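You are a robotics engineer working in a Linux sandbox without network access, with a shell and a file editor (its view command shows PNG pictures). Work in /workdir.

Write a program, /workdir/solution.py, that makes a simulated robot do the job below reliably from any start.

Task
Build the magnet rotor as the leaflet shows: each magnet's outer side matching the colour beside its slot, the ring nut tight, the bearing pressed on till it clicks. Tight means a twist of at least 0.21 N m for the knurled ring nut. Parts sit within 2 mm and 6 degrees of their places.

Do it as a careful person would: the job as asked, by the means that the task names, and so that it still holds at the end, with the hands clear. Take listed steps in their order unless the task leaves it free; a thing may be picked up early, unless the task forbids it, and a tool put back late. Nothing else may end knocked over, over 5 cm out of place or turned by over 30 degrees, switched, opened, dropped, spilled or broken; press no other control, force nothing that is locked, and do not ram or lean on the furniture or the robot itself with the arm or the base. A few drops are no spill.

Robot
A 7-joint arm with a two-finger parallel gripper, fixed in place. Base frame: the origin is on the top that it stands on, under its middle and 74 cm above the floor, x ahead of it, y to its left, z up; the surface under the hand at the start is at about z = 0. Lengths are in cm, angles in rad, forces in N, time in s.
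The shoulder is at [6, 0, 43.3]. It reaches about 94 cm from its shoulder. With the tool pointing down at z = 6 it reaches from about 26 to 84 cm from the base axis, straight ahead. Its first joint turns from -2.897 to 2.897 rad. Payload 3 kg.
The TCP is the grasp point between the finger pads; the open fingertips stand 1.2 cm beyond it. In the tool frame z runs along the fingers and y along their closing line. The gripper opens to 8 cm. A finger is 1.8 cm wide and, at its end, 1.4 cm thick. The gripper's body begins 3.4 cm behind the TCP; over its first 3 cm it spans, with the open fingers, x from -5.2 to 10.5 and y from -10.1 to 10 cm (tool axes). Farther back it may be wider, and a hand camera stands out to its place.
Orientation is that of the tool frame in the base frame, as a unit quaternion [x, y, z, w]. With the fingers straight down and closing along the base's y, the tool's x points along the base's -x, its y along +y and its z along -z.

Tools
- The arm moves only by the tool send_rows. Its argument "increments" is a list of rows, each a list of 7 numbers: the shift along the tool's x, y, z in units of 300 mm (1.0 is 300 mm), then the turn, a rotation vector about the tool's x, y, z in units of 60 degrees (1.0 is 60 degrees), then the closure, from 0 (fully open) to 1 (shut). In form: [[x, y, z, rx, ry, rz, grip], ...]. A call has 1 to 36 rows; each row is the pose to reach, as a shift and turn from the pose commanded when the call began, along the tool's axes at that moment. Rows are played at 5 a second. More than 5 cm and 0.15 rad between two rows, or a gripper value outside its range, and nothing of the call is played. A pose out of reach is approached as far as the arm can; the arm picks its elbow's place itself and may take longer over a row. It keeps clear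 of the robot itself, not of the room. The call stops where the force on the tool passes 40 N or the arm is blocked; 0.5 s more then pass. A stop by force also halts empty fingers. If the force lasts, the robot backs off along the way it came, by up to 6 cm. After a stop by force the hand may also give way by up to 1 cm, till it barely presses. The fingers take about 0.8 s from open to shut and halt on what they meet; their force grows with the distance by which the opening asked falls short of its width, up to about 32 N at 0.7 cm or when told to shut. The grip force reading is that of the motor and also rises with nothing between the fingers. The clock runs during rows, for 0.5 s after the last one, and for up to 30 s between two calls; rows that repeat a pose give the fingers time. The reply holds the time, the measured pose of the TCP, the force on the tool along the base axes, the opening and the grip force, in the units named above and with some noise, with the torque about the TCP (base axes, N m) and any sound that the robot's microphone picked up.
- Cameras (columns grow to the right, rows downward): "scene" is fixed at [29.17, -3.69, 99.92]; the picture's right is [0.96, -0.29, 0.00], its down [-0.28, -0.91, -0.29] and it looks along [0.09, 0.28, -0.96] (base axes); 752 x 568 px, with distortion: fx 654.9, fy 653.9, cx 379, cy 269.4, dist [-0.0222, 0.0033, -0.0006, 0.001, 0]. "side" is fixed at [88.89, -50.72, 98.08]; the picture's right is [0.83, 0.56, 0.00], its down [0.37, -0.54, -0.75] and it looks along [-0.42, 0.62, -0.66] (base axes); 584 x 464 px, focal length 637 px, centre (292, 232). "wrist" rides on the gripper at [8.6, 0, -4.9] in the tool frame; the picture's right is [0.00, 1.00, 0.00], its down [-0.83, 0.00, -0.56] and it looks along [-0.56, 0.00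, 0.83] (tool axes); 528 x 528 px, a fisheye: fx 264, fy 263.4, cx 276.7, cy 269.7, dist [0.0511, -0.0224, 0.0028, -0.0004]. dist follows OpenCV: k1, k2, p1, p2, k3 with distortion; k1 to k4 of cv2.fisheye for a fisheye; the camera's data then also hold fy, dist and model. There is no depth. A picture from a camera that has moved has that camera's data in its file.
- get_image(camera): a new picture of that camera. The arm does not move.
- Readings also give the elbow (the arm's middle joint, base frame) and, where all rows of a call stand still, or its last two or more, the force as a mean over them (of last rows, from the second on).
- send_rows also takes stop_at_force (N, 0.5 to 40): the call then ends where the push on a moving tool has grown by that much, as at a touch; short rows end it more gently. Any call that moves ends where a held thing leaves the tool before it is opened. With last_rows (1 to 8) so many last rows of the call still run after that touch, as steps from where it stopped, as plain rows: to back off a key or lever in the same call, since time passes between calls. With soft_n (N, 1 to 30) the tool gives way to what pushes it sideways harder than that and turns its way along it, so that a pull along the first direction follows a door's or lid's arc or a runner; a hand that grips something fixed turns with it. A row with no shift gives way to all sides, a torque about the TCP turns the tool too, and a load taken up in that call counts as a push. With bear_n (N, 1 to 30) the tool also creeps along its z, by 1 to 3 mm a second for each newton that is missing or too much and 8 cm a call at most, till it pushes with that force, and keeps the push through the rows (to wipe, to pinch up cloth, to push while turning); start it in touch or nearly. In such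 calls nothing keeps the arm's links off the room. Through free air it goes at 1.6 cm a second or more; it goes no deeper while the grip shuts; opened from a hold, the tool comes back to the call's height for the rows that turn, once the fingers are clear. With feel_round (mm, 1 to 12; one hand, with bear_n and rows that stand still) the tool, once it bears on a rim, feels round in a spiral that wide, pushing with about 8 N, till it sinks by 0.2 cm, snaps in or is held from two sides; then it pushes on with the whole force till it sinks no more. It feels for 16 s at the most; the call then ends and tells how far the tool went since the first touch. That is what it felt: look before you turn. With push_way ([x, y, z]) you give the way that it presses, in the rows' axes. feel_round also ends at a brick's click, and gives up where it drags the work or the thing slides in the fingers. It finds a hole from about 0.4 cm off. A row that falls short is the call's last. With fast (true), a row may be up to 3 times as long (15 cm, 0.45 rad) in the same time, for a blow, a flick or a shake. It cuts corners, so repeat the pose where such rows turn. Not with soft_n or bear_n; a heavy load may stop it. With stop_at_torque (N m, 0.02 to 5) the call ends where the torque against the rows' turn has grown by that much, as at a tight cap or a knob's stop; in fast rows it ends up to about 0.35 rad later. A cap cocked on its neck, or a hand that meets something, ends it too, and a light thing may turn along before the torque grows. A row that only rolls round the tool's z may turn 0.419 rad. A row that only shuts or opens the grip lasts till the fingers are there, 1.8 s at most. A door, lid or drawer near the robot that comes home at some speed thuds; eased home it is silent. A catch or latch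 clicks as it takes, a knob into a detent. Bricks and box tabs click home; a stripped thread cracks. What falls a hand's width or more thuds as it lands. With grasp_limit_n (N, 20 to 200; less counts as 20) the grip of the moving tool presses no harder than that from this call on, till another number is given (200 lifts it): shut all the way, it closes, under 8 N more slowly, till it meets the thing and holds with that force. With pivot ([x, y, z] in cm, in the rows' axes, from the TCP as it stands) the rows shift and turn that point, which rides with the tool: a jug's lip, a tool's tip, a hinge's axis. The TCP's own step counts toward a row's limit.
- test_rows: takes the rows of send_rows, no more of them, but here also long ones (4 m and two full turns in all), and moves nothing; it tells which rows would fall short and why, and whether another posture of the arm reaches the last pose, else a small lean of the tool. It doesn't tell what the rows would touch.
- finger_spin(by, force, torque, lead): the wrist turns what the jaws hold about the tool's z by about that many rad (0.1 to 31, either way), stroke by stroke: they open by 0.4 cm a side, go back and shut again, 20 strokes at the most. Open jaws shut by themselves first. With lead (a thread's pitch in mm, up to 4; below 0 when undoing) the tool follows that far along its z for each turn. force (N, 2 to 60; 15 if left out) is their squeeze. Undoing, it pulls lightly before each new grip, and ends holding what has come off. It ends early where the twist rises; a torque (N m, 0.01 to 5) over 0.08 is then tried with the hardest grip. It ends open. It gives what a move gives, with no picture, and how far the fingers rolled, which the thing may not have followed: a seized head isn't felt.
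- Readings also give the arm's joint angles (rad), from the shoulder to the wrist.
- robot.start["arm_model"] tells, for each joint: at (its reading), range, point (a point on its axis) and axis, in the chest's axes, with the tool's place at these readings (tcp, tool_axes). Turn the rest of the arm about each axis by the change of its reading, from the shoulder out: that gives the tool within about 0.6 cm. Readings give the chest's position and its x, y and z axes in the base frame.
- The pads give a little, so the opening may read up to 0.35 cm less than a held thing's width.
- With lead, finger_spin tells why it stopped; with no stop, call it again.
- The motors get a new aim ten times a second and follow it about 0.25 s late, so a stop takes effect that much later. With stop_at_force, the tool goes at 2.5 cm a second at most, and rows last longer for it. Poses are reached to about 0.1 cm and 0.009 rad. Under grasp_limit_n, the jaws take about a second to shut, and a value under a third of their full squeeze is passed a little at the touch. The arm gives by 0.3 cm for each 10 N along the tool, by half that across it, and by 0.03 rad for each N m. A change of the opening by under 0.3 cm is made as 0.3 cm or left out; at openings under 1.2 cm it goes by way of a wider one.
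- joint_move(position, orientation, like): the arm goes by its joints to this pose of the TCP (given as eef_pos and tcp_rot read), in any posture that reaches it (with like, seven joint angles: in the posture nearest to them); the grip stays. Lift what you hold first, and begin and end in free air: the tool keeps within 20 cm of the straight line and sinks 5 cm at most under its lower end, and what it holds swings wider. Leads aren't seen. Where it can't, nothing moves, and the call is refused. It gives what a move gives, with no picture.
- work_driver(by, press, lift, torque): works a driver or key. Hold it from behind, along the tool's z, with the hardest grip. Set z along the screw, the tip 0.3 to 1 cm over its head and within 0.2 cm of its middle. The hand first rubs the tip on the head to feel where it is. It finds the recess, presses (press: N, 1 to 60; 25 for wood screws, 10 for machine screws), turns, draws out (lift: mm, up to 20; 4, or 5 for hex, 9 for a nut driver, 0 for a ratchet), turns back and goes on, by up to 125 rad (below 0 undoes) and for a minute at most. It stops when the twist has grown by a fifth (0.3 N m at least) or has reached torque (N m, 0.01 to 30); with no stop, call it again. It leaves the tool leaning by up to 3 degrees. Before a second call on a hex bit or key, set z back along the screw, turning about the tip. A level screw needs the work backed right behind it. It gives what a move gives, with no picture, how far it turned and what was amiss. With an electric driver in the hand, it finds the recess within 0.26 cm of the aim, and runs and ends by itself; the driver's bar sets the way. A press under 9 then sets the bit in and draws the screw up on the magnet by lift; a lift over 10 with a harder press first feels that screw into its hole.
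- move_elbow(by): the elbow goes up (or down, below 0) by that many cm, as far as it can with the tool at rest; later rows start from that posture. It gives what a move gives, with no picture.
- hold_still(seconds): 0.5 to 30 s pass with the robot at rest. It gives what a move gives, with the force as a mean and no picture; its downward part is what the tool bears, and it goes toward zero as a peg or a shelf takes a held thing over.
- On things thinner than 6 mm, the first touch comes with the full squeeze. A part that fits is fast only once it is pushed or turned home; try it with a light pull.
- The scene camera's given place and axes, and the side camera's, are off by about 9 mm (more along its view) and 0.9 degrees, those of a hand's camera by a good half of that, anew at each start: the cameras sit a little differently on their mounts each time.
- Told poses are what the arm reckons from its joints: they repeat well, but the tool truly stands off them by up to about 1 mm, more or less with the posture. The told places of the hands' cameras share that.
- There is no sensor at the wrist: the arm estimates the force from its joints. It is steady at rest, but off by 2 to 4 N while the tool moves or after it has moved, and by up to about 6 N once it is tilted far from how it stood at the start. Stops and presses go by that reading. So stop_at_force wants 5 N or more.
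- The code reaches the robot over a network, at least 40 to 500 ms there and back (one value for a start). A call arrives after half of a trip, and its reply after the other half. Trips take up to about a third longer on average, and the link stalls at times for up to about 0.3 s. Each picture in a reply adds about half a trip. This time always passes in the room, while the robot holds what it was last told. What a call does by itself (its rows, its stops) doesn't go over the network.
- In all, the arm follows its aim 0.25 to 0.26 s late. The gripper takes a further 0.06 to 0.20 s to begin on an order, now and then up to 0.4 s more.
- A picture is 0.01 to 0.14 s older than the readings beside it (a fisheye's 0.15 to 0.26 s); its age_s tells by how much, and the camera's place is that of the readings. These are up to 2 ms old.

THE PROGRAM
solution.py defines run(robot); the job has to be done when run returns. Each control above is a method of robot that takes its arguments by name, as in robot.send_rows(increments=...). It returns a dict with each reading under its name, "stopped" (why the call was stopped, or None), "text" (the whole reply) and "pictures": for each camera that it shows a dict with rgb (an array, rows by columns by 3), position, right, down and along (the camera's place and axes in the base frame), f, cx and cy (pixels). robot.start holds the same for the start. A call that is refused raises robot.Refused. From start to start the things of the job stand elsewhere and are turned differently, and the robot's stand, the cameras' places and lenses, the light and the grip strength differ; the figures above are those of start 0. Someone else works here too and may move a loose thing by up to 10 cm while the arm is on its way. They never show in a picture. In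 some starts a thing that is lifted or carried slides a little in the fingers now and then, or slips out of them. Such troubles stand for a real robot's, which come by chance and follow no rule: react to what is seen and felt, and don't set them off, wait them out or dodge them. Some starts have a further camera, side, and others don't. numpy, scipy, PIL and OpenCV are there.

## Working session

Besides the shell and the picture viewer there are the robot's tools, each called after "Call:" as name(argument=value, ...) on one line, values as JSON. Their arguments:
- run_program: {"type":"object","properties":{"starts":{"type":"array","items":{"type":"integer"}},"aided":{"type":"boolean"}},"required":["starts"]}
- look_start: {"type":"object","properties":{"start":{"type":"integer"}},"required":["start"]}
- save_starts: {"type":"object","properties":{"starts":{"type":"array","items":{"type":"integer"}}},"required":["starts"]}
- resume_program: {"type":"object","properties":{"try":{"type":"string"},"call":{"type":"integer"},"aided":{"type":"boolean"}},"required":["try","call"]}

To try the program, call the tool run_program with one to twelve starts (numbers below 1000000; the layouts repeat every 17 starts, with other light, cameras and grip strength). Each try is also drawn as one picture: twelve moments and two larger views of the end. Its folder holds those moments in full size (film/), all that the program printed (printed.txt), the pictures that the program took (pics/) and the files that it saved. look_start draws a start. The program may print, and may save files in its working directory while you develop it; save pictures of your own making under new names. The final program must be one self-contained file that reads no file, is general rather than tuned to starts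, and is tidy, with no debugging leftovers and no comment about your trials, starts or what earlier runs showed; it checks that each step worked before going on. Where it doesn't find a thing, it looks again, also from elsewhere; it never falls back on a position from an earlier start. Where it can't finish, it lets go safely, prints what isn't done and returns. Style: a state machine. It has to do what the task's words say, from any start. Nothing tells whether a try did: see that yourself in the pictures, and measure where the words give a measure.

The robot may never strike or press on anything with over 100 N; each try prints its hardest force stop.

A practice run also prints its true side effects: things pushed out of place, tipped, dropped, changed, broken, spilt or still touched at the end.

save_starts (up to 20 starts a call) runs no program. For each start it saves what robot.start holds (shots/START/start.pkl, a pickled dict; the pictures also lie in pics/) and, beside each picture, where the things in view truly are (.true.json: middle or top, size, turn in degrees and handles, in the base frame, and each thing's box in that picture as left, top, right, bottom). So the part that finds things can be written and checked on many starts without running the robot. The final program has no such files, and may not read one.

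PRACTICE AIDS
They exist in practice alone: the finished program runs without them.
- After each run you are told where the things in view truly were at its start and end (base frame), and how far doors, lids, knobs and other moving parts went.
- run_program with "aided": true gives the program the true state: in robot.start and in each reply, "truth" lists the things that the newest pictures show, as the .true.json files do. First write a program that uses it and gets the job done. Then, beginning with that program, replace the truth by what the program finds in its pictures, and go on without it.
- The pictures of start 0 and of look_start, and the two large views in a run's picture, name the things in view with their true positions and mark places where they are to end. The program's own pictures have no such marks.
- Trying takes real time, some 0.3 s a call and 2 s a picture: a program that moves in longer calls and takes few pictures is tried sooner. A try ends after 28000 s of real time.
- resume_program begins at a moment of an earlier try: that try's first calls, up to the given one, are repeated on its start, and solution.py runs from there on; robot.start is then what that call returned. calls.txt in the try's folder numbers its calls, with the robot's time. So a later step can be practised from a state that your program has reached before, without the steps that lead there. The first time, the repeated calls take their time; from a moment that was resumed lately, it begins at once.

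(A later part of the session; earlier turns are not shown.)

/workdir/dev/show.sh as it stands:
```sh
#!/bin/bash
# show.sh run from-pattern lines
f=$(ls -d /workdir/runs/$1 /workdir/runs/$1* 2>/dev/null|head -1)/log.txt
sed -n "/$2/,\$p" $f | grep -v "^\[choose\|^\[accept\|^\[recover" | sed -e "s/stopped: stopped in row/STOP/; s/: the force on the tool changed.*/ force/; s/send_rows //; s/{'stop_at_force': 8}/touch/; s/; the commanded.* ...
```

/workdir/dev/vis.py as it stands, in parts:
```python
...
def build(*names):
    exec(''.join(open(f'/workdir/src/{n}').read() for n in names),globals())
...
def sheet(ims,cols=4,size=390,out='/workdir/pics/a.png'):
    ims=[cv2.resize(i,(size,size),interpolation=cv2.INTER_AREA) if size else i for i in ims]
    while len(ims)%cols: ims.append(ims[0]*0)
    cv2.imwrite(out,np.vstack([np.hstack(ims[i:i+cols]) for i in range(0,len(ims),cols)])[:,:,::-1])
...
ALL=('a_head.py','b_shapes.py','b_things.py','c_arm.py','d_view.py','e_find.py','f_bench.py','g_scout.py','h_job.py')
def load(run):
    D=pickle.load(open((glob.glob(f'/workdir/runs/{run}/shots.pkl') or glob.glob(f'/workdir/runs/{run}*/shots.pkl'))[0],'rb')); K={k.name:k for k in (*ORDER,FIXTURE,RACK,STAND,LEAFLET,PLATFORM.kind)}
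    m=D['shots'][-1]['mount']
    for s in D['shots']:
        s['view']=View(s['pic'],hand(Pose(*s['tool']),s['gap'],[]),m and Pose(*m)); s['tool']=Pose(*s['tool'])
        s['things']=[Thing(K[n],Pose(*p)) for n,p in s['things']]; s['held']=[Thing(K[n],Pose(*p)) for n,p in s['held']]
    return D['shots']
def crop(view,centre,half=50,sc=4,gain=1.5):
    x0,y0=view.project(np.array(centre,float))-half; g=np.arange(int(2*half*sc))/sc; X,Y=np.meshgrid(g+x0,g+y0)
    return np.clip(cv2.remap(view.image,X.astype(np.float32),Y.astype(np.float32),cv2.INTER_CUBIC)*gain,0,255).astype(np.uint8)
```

```bash
cd /workdir; cat > /tmp/inhand.py <<'E'
import sys,re,glob,numpy as np
for f in sorted(glob.glob(f'/workdir/runs/{sys.argv[1]}_*/log.txt')):
    first=None; st=''
    for l in open(f):
        if l.startswith('['): st=l.split(' t')[0]
        if l.startswith('[grasp'): first=None
        if l.startswith('  shot'): shot=l.split()[1]
        m=re.match(r'  INHAND (.*) true \[(.*)\] tilt (\S+) model \[(.*)\] gap (\S+)',l)
        if m:
            p=np.array(m[2].split(),float); t=m[3]
            if first is None: first=p; t0=t; prev=p; tp=t; continue
            if np.linalg.norm(p-prev)>0.13 or (t!='None' and tp!='None' and abs(float(t)-float(tp))>2): print(f.split('/')[-2],st,'s'+shot,'prev',prev,'now',p,'tilt',tp,t,'gap',m[5])
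            prev=p; tp=t
E
python /tmp/inhand.py 015
```

```text
015_start11 [carry] magnet 3 s33 prev [0.04 0.06 1.72] now [-0.01 -0.01  1.94] tilt 0 0 gap 1.51
015_start12 [carry] shaft 0 s12 prev [-0.14 -0.05  4.92] now [0.03 0.08 4.9 ] tilt 0 0 gap 0.99
015_start12 [carry] magnet 6 s54 prev [-0.07 -0.05  1.72] now [ 0.09 -0.05  1.68] tilt 1 1 gap 1.51
015_start12 [carry] magnet 7 s61 prev [-0.11 -0.11  1.68] now [-0.18  0.    1.6 ] tilt 2 2 gap 1.53
015_start13 [carry] magnet 3 s34 prev [ 0.06 -0.1   1.73] now [0.01 0.01 1.68] tilt 0 0 gap 1.51
015_start13 [carry] magnet 4 s47 prev [-0.04 -0.03  1.82] now [ 0.06 -0.01  1.73] tilt 0 0 gap 1.51
015_start13 [carry] magnet 4 s49 prev [ 0.04 -0.05  1.79] now [-0.02  0.04  1.71] tilt 0 0 gap 1.51
015_start2 [carry] shaft 0 s12 prev [-0.06  0.03  4.88] now [0.07 0.02 4.91] tilt 0 0 gap 1.0
015_start2 [carry] magnet 2 s26 prev [-0.01  0.05  1.71] now [-0.06  0.03  1.83] tilt 0 0 gap 1.51
015_start2 [carry] magnet 7 s67 prev [-0.02 -0.02  1.68] now [-0.09 -0.02  1.66] tilt 0 3 gap 1.51
015_start2 [carry] plate 8 s74 prev [-0.1   0.02  0.95] now [-0.21  0.1   0.83] tilt 0 0 gap 5.62
015_start2 [carry] plate 8 s75 prev [-0.21  0.1   0.83] now [-0.1  -0.05  0.98] tilt 0 0 gap 5.62
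015_start3 [carry] magnet 5 s47 prev [ 0.03 -0.07  1.69] now [ 0.02 -0.08  1.87] tilt 0 0 gap 1.51
015_start3 [carry] magnet 5 s48 prev [ 0.02 -0.08  1.87] now [ 0.04 -0.01  1.71] tilt 0 0 gap 1.51
015_start3 [carry] ring nut 9 s76 prev [0.02 0.05 0.92] now [ 0.03 -0.06  0.85] tilt 0 0 gap 2.69
015_start4 [carry] shaft 0 s12 prev [-0.15 -0.04  4.86] now [ 0.05 -0.04  4.88] tilt 0 1 gap 0.99
015_start4 [carry] magnet 3 s34 prev [-0.1  -0.07  1.76] now [-0.11  0.06  1.72] tilt 0 0 gap 1.52
015_start4 [carry] magnet 3 s35 prev [-0.11  0.06  1.72] now [-0.06 -0.1   1.75] tilt 0 0 gap 1.52
015_start4 [carry] magnet 3 s43 prev [-0.14 -0.02  1.71] now [-0.02 -0.    1.79] tilt 0 0 gap 1.52
015_start4 [carry] magnet 3 s44 prev [-0.02 -0.    1.79] now [-0.16 -0.03  1.71] tilt 0 0 gap 1.52
015_start4 [carry] magnet 3 s47 prev [-0.08  0.02  1.72] now [-0.16 -0.03  1.81] tilt 0 0 gap 1.52
015_start5 [carry] magnet 5 s50 prev [ 0.04 -0.09  1.66] now [ 0.03 -0.02  1.91] tilt 0 0 gap 1.51
015_start6 [carry] shaft 0 s12 prev [ 0.02 -0.07  4.9 ] now [0.07 0.06 4.85] tilt 0 0 gap 1.03
015_start6 [carry] shaft 0 s14 prev [ 0.08 -0.01  4.85] now [-0.06 -0.04  4.77] tilt 0 1 gap 1.03
015_start6 [carry] shaft 0 s16 prev [-0.02 -0.09  4.86] now [ 0.29 -0.1   4.74] tilt 1 3 gap 1.03
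015_start7 [carry] shaft 0 s14 prev [-0.   -0.    4.96] now [ 0.21 -0.03  4.91] tilt 0 3 gap 1.03
015_start8 [carry] shaft 0 s12 prev [ 0.06 -0.1   4.91] now [-0.03  0.03  4.89] tilt 0 0 gap 0.99
015_start8 [carry] magnet 6 s54 prev [ 0.06 -0.01  1.72] now [-0.03  0.09  1.69] tilt 0 0 gap 1.5
015_start8 [carry] plate 8 s71 prev [-0.24 -0.07  1.1 ] now [-0.16  0.02  1.05] tilt 0 0 gap 5.6
```

```bash
cd /workdir && for s in 5 7 11 13; do echo "== $s"; grep -B7 -A2 "left the tool" runs/015_start$s/log.txt | grep -v "^\[choose" | cut -c1-190 | head -12; done
```

```text
== 5
  shot 24 call 95
  refit magnet n2 q 0.75 like 0.87 moved [0.05 0.03 0.  ] at [ 72.19 -28.22   0.4 ] err [ 0.09  0.08 -0.05] dyaw -1 tilt 0 
[grasp] magnet 2 t223 cpu69 call 95 p [ 72.18 -28.34   7.51] yaw 135 lean -0.00 gap 2.98
    #97 t228 send_rows {'stop_at_force': 8} p [72.23, -28.25, 3.61] F [1.7, -1.1, -0.5] gap 2.98
  shot 25 call 100
  INHAND magnet true [ 0.05 -0.13  1.72] tilt 0 model [0.04 0.   1.77] gap 1.51
[carry] magnet 2 t234 cpu69 call 101 p [ 72.17 -28.19   5.59] yaw 134 lean -0.00 gap 1.51
    #102 t235 send_rows {} p [72.14, -28.17, 15.95] F [0.8, -0.5, -0.5] gap 0.0 stopped: stopped in row 4: the held thing left the tool; the commanded pose is now the measured one
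  TROUBLE the arm was stopped: stopped in row 4: the held thing left the tool; the commanded pose is now the measured one
[recover] magnet 2 t235 cpu69 call 102 p [ 72.14 -28.17  15.95] yaw 134 lean -0.00 gap 0.0
== 7
  shot 19 call 91
  refit core n2 q 0.69 like 1.00 moved [ 0.03  0.01 -0.  ] at [33.67 14.03  0.  ] err [0.07 0.03 0.  ] dyaw -1 tilt 0 
[grasp] core 1 t229 cpu73 call 91 p [33.65 14.09  7.  ] yaw -154 lean -0.20 gap 7.16
    #93 t234 send_rows {'stop_at_force': 8} p [33.68, 14.02, 3.0] F [-0.4, 1.0, -3.2] gap 7.16
  shot 20 call 96
  INHAND core true [-0.25  0.02  1.49] tilt 0 model [-0.32 -0.    1.48] gap 5.78
[carry] core 1 t240 cpu73 call 97 p [33.66 14.05  4.98] yaw -154 lean -0.20 gap 5.78
    #100 t245 joint_move {} p [33.15, 20.35, 20.24] F [2.1, -2.3, -1.5] gap 1.06 stopped: the held thing left the tool; the commanded pose is now the measured one heard: thud
  TROUBLE the arm was stopped: the held thing left the tool; the commanded pose is now the measured one
[recover] core 1 t245 cpu74 call 100 p [33.15 20.35 20.24] yaw -146 lean -0.20 gap 1.06
== 11
  shot 38 call 181
  refit magnet n2 q 0.80 like 0.70 moved [-0.03  0.01  0.  ] at [61.41 48.62  0.4 ] err [ 0.01  0.02 -0.05] dyaw -0 tilt 0 
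[grasp] magnet 4 t315 cpu75 call 181 p [61.46 48.62  7.62] yaw -135 lean 0.00 gap 3.0
    #183 t320 send_rows {'stop_at_force': 8} p [61.44, 48.59, 3.66] F [0.2, 0.3, 0.6] gap 3.0
  shot 39 call 186
  INHAND magnet true [0.01 0.04 1.74] tilt 0 model [-0.02 -0.    1.79] gap 1.51
[carry] magnet 4 t325 cpu75 call 187 p [61.39 48.62  5.63] yaw -135 lean 0.00 gap 1.51
    #189 t328 joint_move {} p [56.85, 44.37, 17.04] F [-0.6, 0.3, 0.0] gap 0.0 stopped: the held thing left the tool; the commanded pose is now the measured one heard: thud
  TROUBLE the arm was stopped: the held thing left the tool; the commanded pose is now the measured one
[recover] magnet 4 t328 cpu75 call 189 p [56.85 44.37 17.04] yaw -153 lean 0.00 gap 0.0
== 13
  shot 92 call 384
  refit bearing n2 q 0.85 like 0.96 moved [-0.03 -0.01  0.  ] at [68.57 42.84  0.  ] err [-0.03 -0.06  0.  ] dyaw 0 tilt 0 
[grasp] bearing 10 t779 cpu93 call 384 p [68.51 42.9   5.37] yaw -150 lean -0.00 gap 4.18
    #389 t787 send_rows {'stop_at_force': 8} p [68.58, 42.87, 1.34] F [-1.7, 1.5, 1.6] gap 4.18
  shot 93 call 392
  INHAND bearing true [-0.04  0.02  0.92] tilt 0 model [0.01 0.   0.92] gap 2.5
[carry] bearing 10 t793 cpu93 call 393 p [68.59 42.85  3.43] yaw -150 lean -0.00 gap 2.5
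    #394 t795 send_rows {} p [68.52, 42.9, 17.0] F [-1.0, 2.0, 1.0] gap 0.0 stopped: stopped in row 5: the held thing left the tool; the commanded pose is now the measured one heard: thud
  TROUBLE the arm was stopped: stopped in row 5: the held thing left the tool; the commanded pose is now the measured one
[recover] bearing 10 t795 cpu93 call 394 p [68.52 42.9  17.  ] yaw -150 lean -0.00 gap 0.0
```

```bash
cd /workdir && ls runs/015_start7 runs/015_start7/film | head -30; dev/show.sh 015_start13 'left the tool' 16; dev/show.sh 015_start7 'left the tool' 8; cat > /tmp/t.py <<'E'
exec(open('/workdir/dev/vis.py').read()); build(*ALL); np.set_printoptions(precision=2,suppress=True,linewidth=220)
ims=[]
S=load('015_start5'); 
for s in [s for s in S if s['tag']=='approach magnet 7'][:3]:
    ims.append(crop(s['view'],[71.8,-28.8,2],60,4,1.3))
print([t for t in s['truth'] if 'magnet' in t['name'] and t['centre'][0]>70])
S=load('015_start11'); 
L=[s for s in S if s['tag']=='search magnet 7']
for s in L[:2]: ims.append(crop(s['view'],[59.6,46.4,1.7],60,4,1.3))
print([t for t in L[0]['truth'] if 'magnet' in t['name'] and t['centre'][0]>50])
im=cv2.imread(sorted(glob.glob('runs/015_start7/film/*'))[-1])[:,:,::-1]; ims.append(im)
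sheet(ims,3,520)
E
python /tmp/t.py
```

```text
runs/015_start7:
calls.txt
film
film.png
log.txt
pics
printed.txt
shots.pkl
solution.py

runs/015_start7/film:
00_0s.png
01_30s.png
02_56s.png
03_109s.png
04_139s.png
05_173s.png
06_204s.png
07_253s.png
08_315s.png
09_392s.png
10_460s.png
11_564s.png
 #394 t795 {} p [68.52, 42.9, 17.0] F [-1.0, 2.0, 1.0] gap 0.0 STOP 5: the held thing left the tool
 TROUBLE the arm was STOP 5: the held thing left the tool
[search] bearing 10 t795 call 394 p [68.52 42.9 17. ] yaw -150 lean -0.00 gap 0.0
s94s95 sightings bearing n2 [0.81] at [68.31 42.75 0.04] err [-0.09 -0.05 0.04] 
[approach] bearing 10 t803 call 399 p [60.34 40.39 16.99] yaw -88 lean -0.00 gap 7.96
s96 refit bearing n1 q 0.94 like 1.00 moved [ 0.07 -0.04 0. ] at [68.38 42.71 0. ] err [-0.02 -0.09 0. ] 
s97 refit bearing n2 q 0.84 like 1.00 moved [-0.03 0.03 0. ] at [68.36 42.73 0. ] err [-0.04 -0.07 0. ] 
[grasp] bearing 10 t811 call 404 p [68.34 42.69 5.36] yaw -150 lean -0.00 gap 3.94
 #406 t815 touch p [68.35, 42.72, 1.36] F [-0.7, 2.4, 1.6] gap 3.94
s98 INHAND bearing true [-0.05 -0.04 0.95] tilt 0 model [-0.03 -0. 0.95] gap 2.5
[carry] bearing 10 t821 call 410 p [68.33 42.72 3.37] yaw -150 lean -0.00 gap 2.5
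s99 INHAND bearing true [-0.11 -0. 0.94] tilt 0 model [-0.03 -0. 0.95] gap 2.48
 refit bearing n1 q 0.63 like 1.00 moved [ 0.05 -0.01 0. ] at [40.08 33.95 15.69] err [-0.02 -0.05 -0.01] 
s100 INHAND bearing true [-0.09 -0.01 0.93] tilt 0 model [-0.07 -0.03 0.95] gap 2.48
 refit bearing n1 q 0.64 like 1.00 moved [0.05 0.02 0. ] at [40.14 34. 13.68] err [ 0.04 -0. -0.02] 
 base shaft n1 top [40.07 33.98 12.06] moved [ 0.01 -0.02 -0. ] at [40.09 34.02 1.2 ] err [ 0.08 -0. -0.07] 
 #100 t245 joint_move {} p [33.15, 20.35, 20.24] F [2.1, -2.3, -1.5] gap 1.06 stopped: the held thing left the tool
 TROUBLE the arm was stopped: the held thing left the tool
[search] core 1 t245 call 100 p [33.15 20.35 20.24] yaw -146 lean -0.20 gap 1.06
s21s22 sightings core n2 [] 
s23s24s25s26 TROUBLE no free way for the arm
[search] core 1 t275 call 116 p [18.37 27.36 24.98] yaw -172 lean -0.00 gap 8.0
 #119 joint_move REFUSED it found no way there; nothing moved
s27s28 sightings core n2 [] 
[{'name': 'rotor magnet', 'centre': [71.8, -28.7, 2.1], 'size': [0.5, 1.6, 3.0], 'yaw': -45.0, 'tilt': 74, 'foot_top_z': [0.9, 3.3]}]
[{'name': 'rotor magnet', 'centre': [59.6, 46.4, 1.7], 'size': [0.5, 1.6, 3.0], 'yaw': -56.0, 'tilt': 90, 'foot_top_z': [1.4, 1.9]}]
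```

View /workdir/pics/a.png

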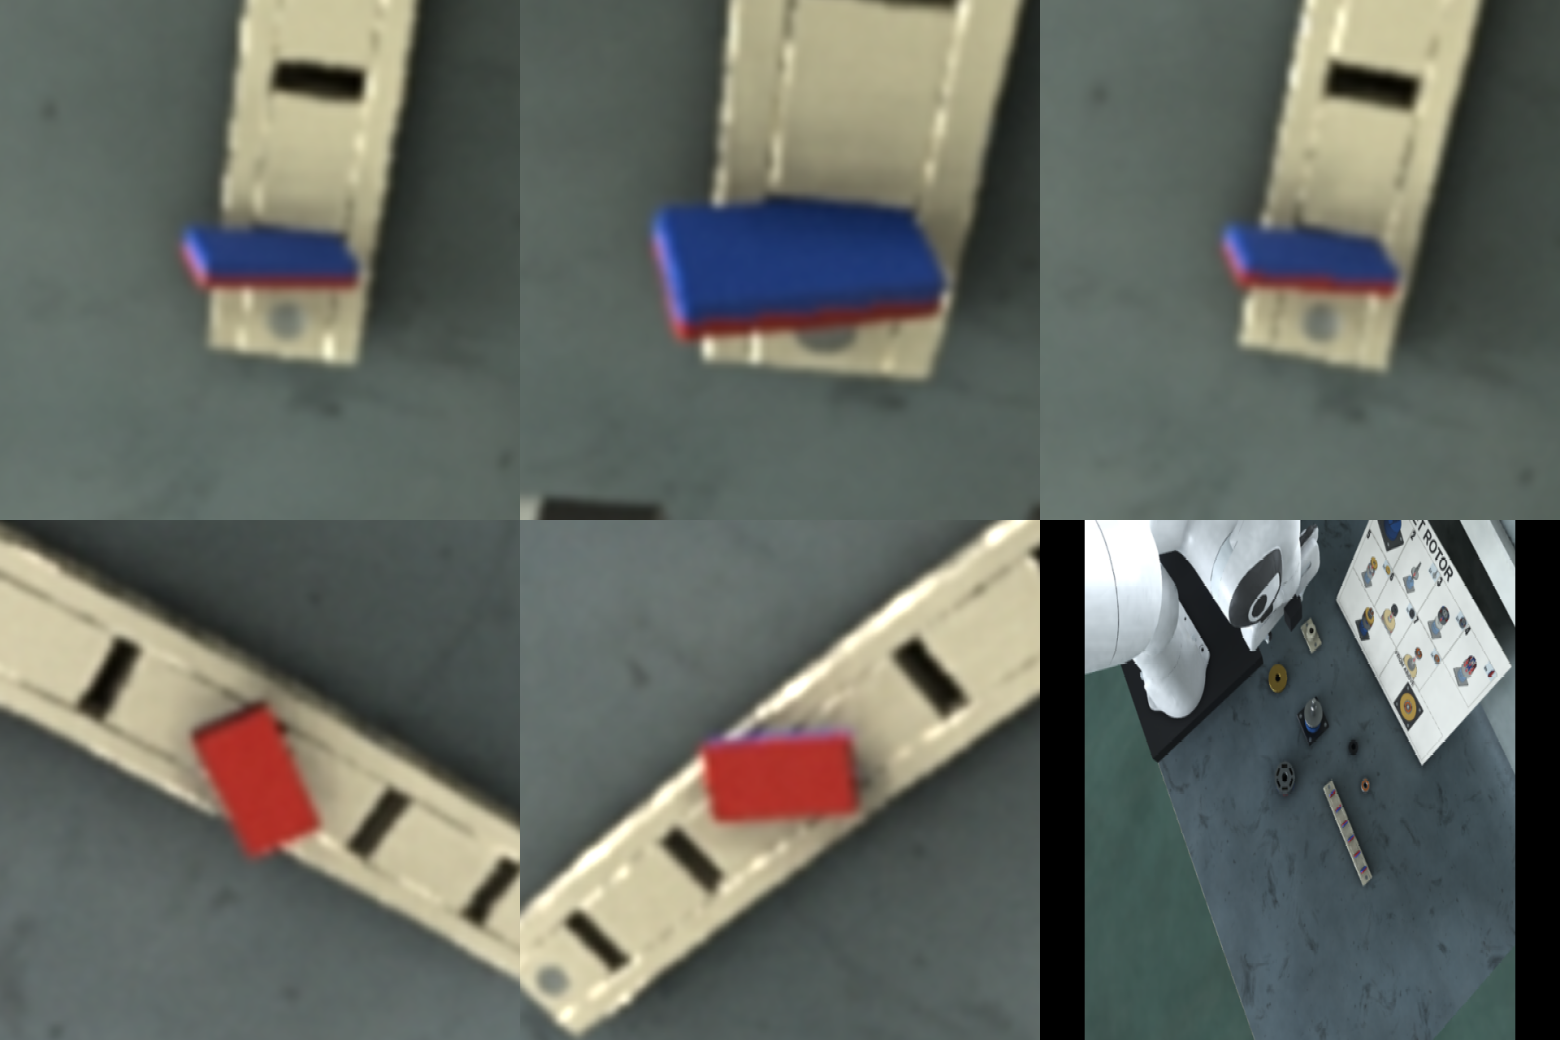

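```bash
cd /workdir && cat > /tmp/t.py <<'E'
exec(open('/workdir/dev/vis.py').read()); build(*ALL); np.set_printoptions(precision=2,suppress=True,linewidth=220)
ims=[]
S=load('015_start7')
for i in (19,21,22):
    s=S[i]; t=[t for t in s['truth'] if 'core' in t['name']]; print(i,t)
    ims.append(crop(s['view'],t[0]['centre'],70 if i>19 else 110,4,1.5))
print(S[20]['tool'].p)
sheet(ims,3,520)
E
python /tmp/t.py; sed -n '/^.mount. shaft/,/^.inspect/p' runs/015_start6/log.txt | cut -c1-150 | sed -e "s/stopped: stopped in row/STOP/; s/: the force on.*//; s/send_rows//" | head -50
```

```text
19 [{'name': 'slotted rotor core', 'centre': [33.6, 14.0, 1.5], 'size': [5.8, 5.8, 3.0], 'yaw': 162.0, 'tilt': 0, 'foot_top_z': [0.0, 3.0]}]
21 []
[mount] shaft 0 t134 cpu60 call 46 p [40.01 33.99 14.85] yaw -0 lean -0.00 gap 1.03
    #52 t144  {'stop_at_force': 8} p [39.98, 34.12, 13.39] F [0.2, 0.5, -0.1] gap 1.03 STOP 5
    #53 t146  {'bear_n': 4} p [40.0, 34.05, 13.39] F [-0.5, 0.3, 1.9] gap 1.03
    #54 t149  {'bear_n': 4} p [39.96, 34.16, 13.37] F [-0.5, 0.3, 2.9] gap 1.03
    #55 t152  {'bear_n': 4} p [40.01, 34.13, 13.36] F [-0.4, -0.2, 2.5] gap 1.03
    #56 t155  {'bear_n': 4} p [40.02, 34.18, 13.36] F [0.3, 1.0, 1.7] gap 1.03
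    #57 t157  {'bear_n': 4} p [40.09, 33.97, 13.36] F [-0.5, 1.1, 0.8] gap 1.03
    #58 t160  {'bear_n': 4} p [40.04, 34.17, 13.37] F [1.2, 0.0, -0.7] gap 1.03
    #59 t163  {'bear_n': 4} p [40.08, 34.06, 13.26] F [0.1, 1.3, 3.2] gap 1.03
    #60 t166  {'bear_n': 4} p [40.0, 34.06, 13.31] F [0.5, 0.5, 0.7] gap 1.03
    #61 t168  {'bear_n': 4} p [40.07, 33.99, 13.32] F [-0.4, 0.5, 0.9] gap 1.03
    #62 t171  {'bear_n': 4} p [39.95, 33.97, 13.33] F [0.6, 1.4, -0.1] gap 1.03
    #63 t173  {'bear_n': 6} p [40.02, 34.03, 13.32] F [0.1, 0.6, 2.9] gap 1.03
    #64 t175  {'bear_n': 6} p [40.04, 34.04, 13.32] F [-0.1, 0.4, 5.1] gap 1.03
    #65 t177  {'bear_n': 10} p [40.09, 34.08, 13.3] F [-0.8, 0.0, 9.8] gap 1.03
  TROUBLE the shaft does not go on
[recover] shaft 0 t177 cpu60 call 65 p [40.09 34.08 13.3 ] yaw 154 lean -0.00 gap 1.03
[carry] shaft 0 t180 cpu60 call 67 p [40.09 34.16 16.97] yaw 154 lean -0.00 gap 1.03
  shot 14 call 70
  INHAND shaft true [-0.06 -0.04  4.77] tilt 1 model [0.04 0.04 4.97] gap 1.03
  refit shaft n1 q 0.60 like 0.96 moved [-0.14  0.08  0.  ] at [39.85 34.09  6.57] err [-0.05 -0.   -0.2 ] dyaw -0 tilt 1 
  shot 15 call 72
  INHAND shaft true [-0.02 -0.09  4.86] tilt 1 model [-0.11 -0.04  4.97] gap 1.03
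  refit shaft n1 q 0.57 like 1.00 moved [0.05 0.01 0.  ] at [39.86 34.15  4.46] err [-0.04 -0.04 -0.11] dyaw -0 tilt 1 
[mount] shaft 0 t191 cpu63 call 72 p [39.92 34.12 14.86] yaw 0 lean 0.00 gap 1.03
    #78 t201  {'stop_at_force': 8} p [40.07, 34.06, 13.34] F [0.9, 0.8, -0.5] gap 1.03 STOP 6
    #79 t203  {'bear_n': 4} p [40.07, 33.99, 13.32] F [0.6, -0.7, 0.4] gap 1.03
    #80 t206  {'bear_n': 4} p [40.06, 33.99, 13.31] F [0.7, -0.2, 3.9] gap 1.03
    #81 t209  {'bear_n': 4} p [39.89, 33.98, 13.32] F [-0.1, 0.7, -0.1] gap 1.03
    #82 t212  {'bear_n': 4} p [40.01, 34.02, 13.31] F [-0.8, 0.2, 1.9] gap 1.03
    #83 t214  {'bear_n': 4} p [39.91, 33.99, 13.31] F [0.5, -0.2, 0.2] gap 1.03
    #84 t217  {'bear_n': 4} p [39.93, 34.05, 13.32] F [-0.1, 1.1, 2.5] gap 1.03
    #85 t220  {'bear_n': 4} p [39.95, 34.05, 13.31] F [-0.2, 0.4, -0.7] gap 1.03
    #86 t222  {'bear_n': 4} p [39.9, 34.13, 13.3] F [0.0, 1.6, -0.4] gap 1.03
    #87 t225  {'bear_n': 4} p [39.95, 34.13, 13.3] F [-0.5, 0.6, 2.5] gap 1.03
    #88 t228  {'bear_n': 4} p [39.97, 34.15, 13.29] F [1.0, 1.0, 0.1] gap 1.03
    #89 t230  {'bear_n': 6} p [39.96, 34.12, 13.29] F [1.5, 1.4, 2.7] gap 1.03
    #90 t232  {'bear_n': 6} p [39.96, 34.11, 13.29] F [1.4, 1.2, 3.4] gap 1.03
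    #91 t234  {'bear_n': 10} p [40.0, 34.14, 13.29] F [0.9, 1.0, 8.2] gap 1.03
  TROUBLE the shaft does not go on
[recover] shaft 0 t234 cpu63 call 91 p [40.   34.14 13.29] yaw 154 lean -0.01 gap 1.03
[carry] shaft 0 t237 cpu63 call 93 p [39.98 34.21 16.97] yaw 154 lean -0.01 gap 1.03
  shot 16 call 96
  INHAND shaft true [ 0.29 -0.1   4.74] tilt 3 model [-0.06 -0.05  4.97] gap 1.03
  refit shaft n1 q 0.52 like 0.93 moved [0.25 0.06 0.  ] at [40.22 34.12  6.54] err [-0.1   0.01 -0.23] dyaw -0 tilt 3 
  shot 17 call 98
  INHAND shaft true [ 0.17 -0.12  4.78] tilt 3 model [ 0.19 -0.12  4.97] gap 1.03
  refit shaft n1 q 0.51 like 1.00 moved [-0.02 -0.05  0.  ] at [40.2  34.04  4.48] err [-0.   -0.05 -0.19] dyaw 0 tilt 3 
[mount] shaft 0 t248 cpu66 call 98 p [40.03 33.99 14.88] yaw 0 lean 0.00 gap 1.03
    #100 t252  {'stop_at_force': 8} p [39.77, 33.98, 13.27] F [-0.1, 0.8, -2.3] gap 1.03 STOP 6Traceback (most recent call last):
  File "/tmp/t.py", line 6, in <module>
    ims.append(crop(s['view'],t[0]['centre'],70 if i>19 else 110,4,1.5))
                              ~^^^
IndexError: list index out of range
```

View /workdir/pics/a.png

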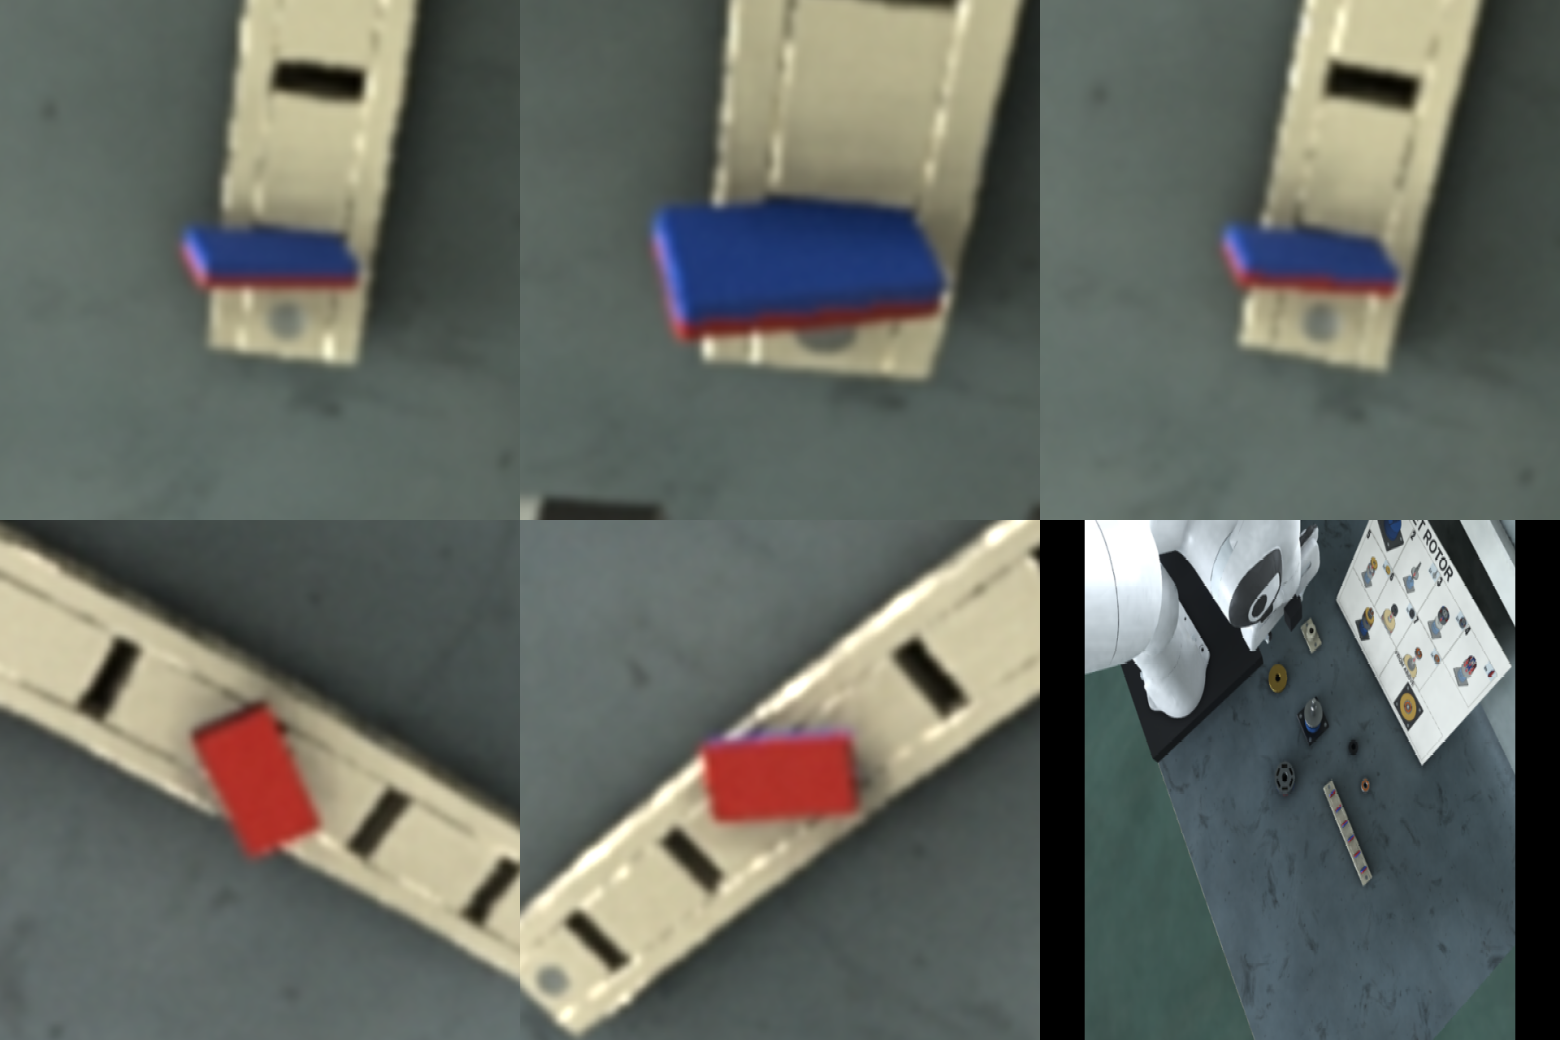

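```bash
cd /workdir && cat > /tmp/t.py <<'E'
exec(open('/workdir/dev/vis.py').read()); build(*ALL); np.set_printoptions(precision=2,suppress=True,linewidth=220)
ims=[]
S=load('015_start7')
for i,s in enumerate(S[21:32],21):
    t=[t for t in s['truth'] if 'core' in t['name']]
    if t: print(i,t[0]); ims.append(crop(s['view'],t[0]['centre'],50,4,1.5))
ims=[crop(S[19]['view'],[33.6,14,1.5],90,4,1.5)]+ims[:2]
sheet(ims,3,420)
E
python /tmp/t.py
```

```text
(no output)
```

```bash
cd /workdir && cat > /tmp/t.py <<'E'
exec(open('/workdir/dev/vis.py').read()); build(*ALL); np.set_printoptions(precision=2,suppress=True,linewidth=220)
S=load('015_start7')
ims=[np.clip(s['view'].image*1.4,0,255).astype(np.uint8) for s in S[21:27]]
print([[t['name'] for t in s['truth'] if 'magnet' not in t['name']] for s in S[21:27]])
sheet(ims,3,500)
E
python /tmp/t.py
```

```text
[[], [], [], [], [], []]
```

View /workdir/pics/a.png

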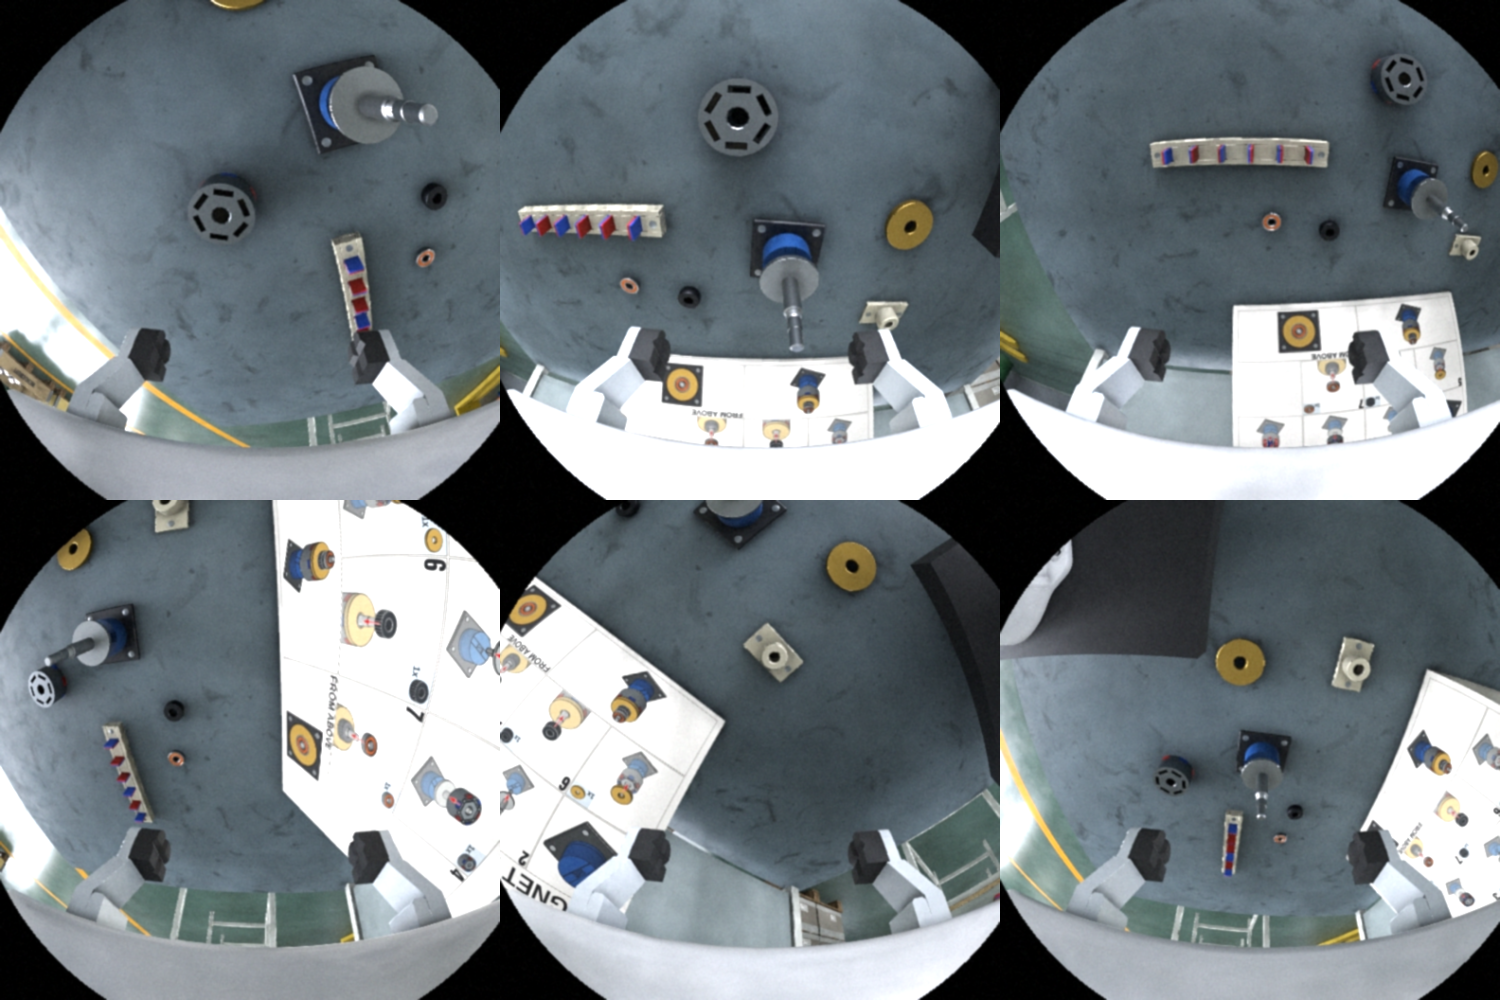

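```bash
cd /workdir && for s in 8 13 2 3 6 12; do echo "== $s"; sed -n '/^.mount. ring nut/,/^.accept. ring/p' runs/015_start$s/log.txt | grep -v "shot\|base shaft\|^\[insp\|^\[recov\|^\[accept\|TROUBLE" | sed -e "s/stopped: stopped in row/STOP/; s/: the force on.*//; s/send_rows//; s/{'by.*}//; s/ cpu[0-9]*//; s/{'stop_at_force': 8}/touch/; s/dyaw -0//; s/  */ /g" | cut -c1-175| head -$([ $s = 8 ] && echo 19 || ([ $s = 13 ] && echo 17 || echo 0)); grep finger_spin runs/015_start$s/log.txt | sed "s/{'by.*}//; s/  */ /g" | tail -1 | cut -c1-220; done
```

```text
== 8
[mount] ring nut 9 t547 call 322 p [ 45.31 -11.31 15.14] yaw 150 lean -0.00 gap 2.69
 #324 t553 touch p [45.34, -11.3, 11.05] F [-1.5, 0.1, -0.9] gap 2.69 STOP 13
 refit ring nut n2 q 0.55 like 0.84 moved [ 0.19 -0.12 0.35] at [ 45.5 -11.43 9.35] err [ 0.3 -0.13 -0.25] dyaw 0 tilt 0 
 height 9.354225571048085 at [ 45.31 -11.31 9. ] err [ 0.11 -0.01 -0.6 ] dyaw 0 tilt 0
[tighten] ring nut 9 t558 call 329 p [ 48.29 -13.08 17.53] yaw 150 lean -0.00 gap 3.58
 #334 t566 touch p [45.3, -11.27, 11.05] F [0.0, 0.7, 1.4] gap 4.19
 #335 t630 finger_spin p [45.32, -11.34, 10.61] F [-3.1, 0.9, 2.0] gap 4.22 fingers rolled: 18.326
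 #336 t691 finger_spin p [45.28, -11.32, 10.3] F [0.5, 1.8, 1.6] gap 4.22 fingers rolled: 15.708
 #337 t755 finger_spin p [45.26, -11.34, 10.28] F [0.3, 1.1, 0.5] gap 4.19 fingers rolled: 8.221
 #338 t827 finger_spin p [45.31, -11.3, 10.3] F [0.6, 0.5, 2.0] gap 4.22 fingers rolled: 16.93
 #339 t892 finger_spin p [45.29, -11.27, 10.3] F [0.6, 1.1, 0.8] gap 4.26 fingers rolled: 7.959
 refit ring nut n2 q 0.62 like 0.96 moved [-0.18 -0.01 -0.17] at [ 45.32 -11.44 8.83] err [ 0.12 -0.14 -0.17] dyaw 0 tilt 0 
 height 8.825739820637313 at [ 45.5 -11.43 9. ] err [ 0.3 -0.13 0. ] dyaw 0 tilt 0
[tighten] ring nut 9 t897 call 344 p [ 45.61 -14.85 17.46] yaw 96 lean -0.00 gap 4.26
 #349 t905 touch p [45.34, -11.34, 11.0] F [0.7, 1.8, 1.5] gap 4.26
 #350 t967 finger_spin p [45.3, -11.31, 11.02] F [0.5, 2.1, 2.0] gap 4.19 fingers rolled: 15.184
 #351 t1037 finger_spin p [45.24, -11.33, 10.95] F [1.2, 2.5, 2.8] gap 4.19 fingers rolled: 15.708
 #352 t1108 finger_spin p [45.23, -11.32, 10.87] F [0.7, 2.9, 0.3] gap 4.19 fingers rolled: 15.708
 #353 t1179 finger_spin p [45.28, -11.24, 10.87] F [0.2, 0.3, 0.7] gap 4.19 fingers rolled: 15.708
 #469 t3772 finger_spin p [45.34, -11.24, 10.88] F [0.6, 3.8, 0.4] gap 4.19 fingers rolled: 15.708
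== 13
[mount] ring nut 9 t547 call 348 p [40.02 34.04 15.17] yaw -135 lean -0.00 gap 2.68
 #350 t552 touch p [40.02, 34.0, 11.09] F [0.4, 2.8, 2.3] gap 2.68
 refit ring nut n2 q 0.66 like 0.88 moved [0.13 0.06 0.39] at [40.19 34.12 9.39] err [ 0.19 0.12 -0.21] dyaw 0 tilt 0 
 height 9.389732443187356 at [40.06 34.06 9. ] err [ 0.06 0.06 -0.6 ] dyaw 0 tilt 0
[tighten] ring nut 9 t557 call 355 p [42.45 36.48 17.58] yaw -135 lean -0.00 gap 3.58
 #360 t566 touch p [40.01, 33.99, 11.02] F [-0.9, 1.2, 0.5] gap 4.19
 #361 t629 finger_spin p [39.98, 33.93, 10.86] F [0.0, 2.2, 1.0] gap 4.21 fingers rolled: 17.977
 #362 t690 finger_spin p [40.0, 34.0, 10.63] F [1.1, 1.5, 0.4] gap 4.21 fingers rolled: 15.708
 #363 t726 finger_spin p [39.99, 33.91, 10.59] F [0.7, 2.9, 1.7] gap 4.28 stopped: it turns too hard, or the strokes slip, at about 0.28 N m fingers rolled: 4.102
 refit ring nut n2 q 0.72 like 0.96 moved [-0.07 -0.14 -0.18] at [40.12 33.99 8.82] err [ 0.12 -0.01 -0.18] tilt 0 
 height 8.817280486171148 at [40.19 34.12 9. ] err [0.19 0.12 0. ] tilt 0
[tighten] ring nut 9 t731 call 368 p [43.46 34.26 17.55] yaw -174 lean 0.02 gap 4.28
 #373 t739 touch p [40.04, 33.98, 11.02] F [0.0, 0.8, 3.0] gap 4.28
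 #374 t767 finger_spin p [39.99, 33.97, 10.97] F [-0.4, 0.2, -0.5] gap 4.18 stopped: the twist at the wrist rose to the torque asked for fingers rolled: 2.321
 refit ring nut n2 q 0.74 like 0.97 moved [-0.07 -0.01 -0.08] at [40.05 33.98 8.92] err [ 0.05 -0.02 -0.08] dyaw 0 tilt 0 
 height 8.919077335250247 at [40.12 33.99 9. ] err [ 0.12 -0.01 0. ] dyaw 0 tilt 0
 #374 t767 finger_spin p [39.99, 33.97, 10.97] F [-0.4, 0.2, -0.5] gap 4.18 stopped: the twist at the wrist rose to the torque asked for fingers rolled: 2.321
== 2
 #397 t726 finger_spin p [39.98, 33.95, 10.57] F [-1.7, 1.5, -0.2] gap 4.21 stopped: the twist at the wrist rose to the torque asked for fingers rolled: 4.224
== 3
 #350 t757 finger_spin p [50.06, 23.93, 10.43] F [0.6, -0.2, 0.1] gap 4.2 stopped: the twist at the wrist rose to the torque asked for fingers rolled: 4.224
== 6
 #394 t934 finger_spin p [39.93, 33.98, 10.5] F [0.2, -0.2, -0.4] gap 4.2 stopped: the twist at the wrist rose to the torque asked for fingers rolled: 6.475
== 12
 #342 t675 finger_spin p [34.02, -39.89, 10.21] F [0.2, -1.4, -2.2] gap 4.19 stopped: the twist at the wrist rose to the torque asked for fingers rolled: 5.114
```

```bash
cd /workdir && sed -n '335,338p' runs/015_start8/calls.txt | cut -c1-400; cat > solution.py <<'E'
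import numpy as np
def run(robot):
    def row(rz=0,g=1.0,z=0): return [0,0,z/30,0,0,rz/(np.pi/3),g]
    def show(tag,r): print(tag, f"t{r['time']:.0f} z {r['eef_pos'][2]} T {r['torque']} gap {r['finger_gap']} grip {r['grasp_force']} j7 {r['joint angles'][6]}", r['stopped'] or '', r.get('fingers rolled',''), r.get('heard') or '')
    show('start',robot.start)
    r=robot.finger_spin(by=25,force=15,torque=0.25,lead=1.0); show('spin',r); print(r['text'][-500:])
    for k in range(2):
        show('open',robot.send_rows(increments=[row(g=0.48)]*5))
        show('shut',robot.send_rows(increments=[row()]*8))
        for i in range(3):
            show('turn',robot.send_rows(increments=[row(0.02*j) for j in range(1,6)]))
        show('rest',robot.send_rows(increments=[row()]*5))
        show('open',robot.send_rows(increments=[row(g=0.48)]*5))
        show('turn open',robot.send_rows(increments=[row(0.02*j,0.48) for j in range(1,6)]))
        show('back',robot.send_rows(increments=[row(-0.1*j,0.48) for j in range(1,5)]))
    show('shut',robot.send_rows(increments=[row()]*8))
    for tq in (0.15,0.2,0.25,0.3):
        show(f'stop{tq}',robot.send_rows(increments=[row(0.015*j) for j in range(1,16)],stop_at_torque=tq))
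        robot.send_rows(increments=[row(g=0.48)]*4); robot.send_rows(increments=[row(-0.1*j,0.48) for j in range(1,3)]); robot.send_rows(increments=[row()]*8)
E
```

```text
335 629.5 s finger_spin
336 690.7 s finger_spin
337 754.8 s finger_spin
338 827.2 s finger_spin
```

Call:
resume_program(try="015_start8", call=336)

```text
start 8: the program ran to its end; ended at 798 s after 36 calls; force stops 0; side effects: pole plate is still touched; pole nut is still touched; picture: runs/016_start8/film.png
truly, at the start (base frame, cm): rotor shaft middle [53.5, -4.1, 5.5], turned 153.0 degrees; balancing plate middle [33.9, 22.6, 0.4], turned -63.0 degrees; slotted rotor core middle [33.7, -7.6, 1.5], turned 147.0 degrees; rotor magnet middle [53.7, -24.0, 1.9], turned -45.0 degrees; rotor magnet middle [56.0, -26.3, 1.9], turned 135.0 degrees; rotor magnet middle [58.3, -28.6, 1.9], turned 135.0 degrees; rotor magnet middle [60.5, -30.8, 1.9], turned -45.0 degrees; rotor magnet middle [62.8, -33.1, 1.9], turned 135.0 degrees; rotor magnet middle [65.1, -35.4, 1.9], turned -45.0 degrees; knurled ring nut middle [63.2, -21.2, 0.6], turned -52.0 degrees; rotor bearing middle [72.7, -20.6, 0.4], turned -87.0 degrees; leaflet middle [71.0, 8.1, 13.3], turned -52.0 degrees
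truly, at the end (base frame, cm): rotor shaft middle [45.3, -11.3, 6.7], turned 132.0 degrees; balancing plate middle [45.3, -11.3, 8.6], turned -126.0 degrees; slotted rotor core middle [45.2, -11.3, 6.7], turned 134.0 degrees; rotor magnet middle [44.6, -13.3, 6.7], turned -107.0 degrees; rotor magnet middle [45.8, -9.3, 6.7], turned -107.0 degrees; rotor magnet middle [46.7, -12.8, 6.7], turned 133.0 degrees; rotor magnet middle [47.3, -10.8, 6.7], turned 13.0 degrees; rotor magnet middle [43.8, -9.8, 6.7], turned 133.0 degrees; rotor magnet middle [43.2, -11.8, 6.7], turned 14.0 degrees; knurled ring nut middle [45.3, -11.3, 9.6], turned -79.0 degrees; rotor bearing middle [72.7, -20.6, 0.4], turned -87.0 degrees; leaflet middle [71.0, 8.1, 13.3], turned -52.0 degrees
 grip 0.0 j7 0.562 the twist at the wrist rose to the torque asked for 4.66 
time: 728.9
eef_pos: [45.26, -11.25, 10.3]
tcp_rot: [0.615, 0.789, 0.003, 0.005]
ft_force: [-1.4, 1.7, 0.9]
mean force: [-1.25, 1.78, 1.0]
torque: [-0.18, -0.17, 0.1]
finger_gap: 4.19
grasp_force: 0.0
joint angles: [0.002, 0.449, -0.148, 2.597, 0.634, 0.11, 0.562]
elbow: [27.1, -1.19, 68.2]
chest position: [0.01, -0.02, 43.3]
chest axes: [[1.0, 0.0, 0.0], [0.0, 1.0, 0.0], [0.0, 0.0, 1.0]]
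fingers rolled: 4.66
strokes: 4
stopped: the twist at the wrist rose to the torque asked for
open t731 z 10.29 T [-0.2, -0.19, 0.11] gap 4.19 grip 0.1 j7 0.562   
shut t733 z 10.3 T [-0.2, -0.21, 0.11] gap 2.69 grip 38.6 j7 0.562   
turn t735 z 10.29 T [-0.24, -0.09, 0.26] gap 2.69 grip 38.2 j7 0.628   
turn t736 z 10.29 T [-0.2, -0.01, 0.26] gap 2.69 grip 37.6 j7 0.716   
turn t738 z 10.3 T [-0.03, 0.12, 0.25] gap 2.69 grip 37.8 j7 0.785   
rest t740 z 10.3 T [-0.04, 0.12, 0.22] gap 2.66 grip 38.4 j7 0.785   
open t742 z 10.29 T [-0.16, 0.03, 0.01] gap 4.16 grip 0.1 j7 0.792   
turn open t743 z 10.29 T [-0.1, -0.1, 0.04] gap 4.16 grip 0.0 j7 0.869   
back t745 z 10.29 T [-0.24, 0.0, -0.01] gap 4.16 grip 0.0 j7 0.56   
open t746 z 10.29 T [-0.25, 0.01, -0.01] gap 4.19 grip 0.1 j7 0.562   
shut t749 z 10.3 T [-0.2, -0.03, -0.04] gap 2.69 grip 38.2 j7 0.565   
turn t751 z 10.29 T [-0.11, -0.02, 0.19] gap 2.69 grip 38.5 j7 0.63   
turn t752 z 10.29 T [-0.13, -0.03, 0.22] gap 2.69 grip 37.8 j7 0.712   
turn t754 z 10.29 T [-0.14, 0.06, 0.37] gap 2.66 grip 38.3 j7 0.78   
rest t756 z 10.29 T [-0.14, 0.05, 0.33] gap 2.66 grip 37.9 j7 0.78   
open t758 z 10.29 T [-0.19, -0.02, 0.1] gap 4.16 grip 0.0 j7 0.785   
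turn open t760 z 10.29 T [0.08, 0.12, 0.07] gap 4.19 grip 0.3 j7 0.864   
back t761 z 10.29 T [-0.19, -0.01, 0.01] gap 4.19 grip 0.1 j7 0.557   
shut t764 z 10.32 T [-0.28, 0.0, -0.01] gap 2.69 grip 37.6 j7 0.562   
stop0.15 t765 z 10.32 T [-0.23, 0.0, 0.07] gap 2.69 grip 37.3 j7 0.581 stopped in row 3: the torque grew by the amount asked; the commanded pose is now the measured one  
stop0.2 t772 z 10.29 T [0.04, -0.09, 0.13] gap 2.66 grip 37.9 j7 0.454 stopped in row 3: the torque grew by the amount asked; the commanded pose is now the measured one  
stop0.25 t782 z 10.27 T [-0.07, -0.16, 0.07] gap 2.66 grip 38.4 j7 0.412 stopped in row 11: the torque grew by the amount asked; the commanded pose is now the measured one  
stop0.3 t793 z 10.27 T [-0.03, -0.18, 0.26] gap 2.66 grip 38.4 j7 0.428
```

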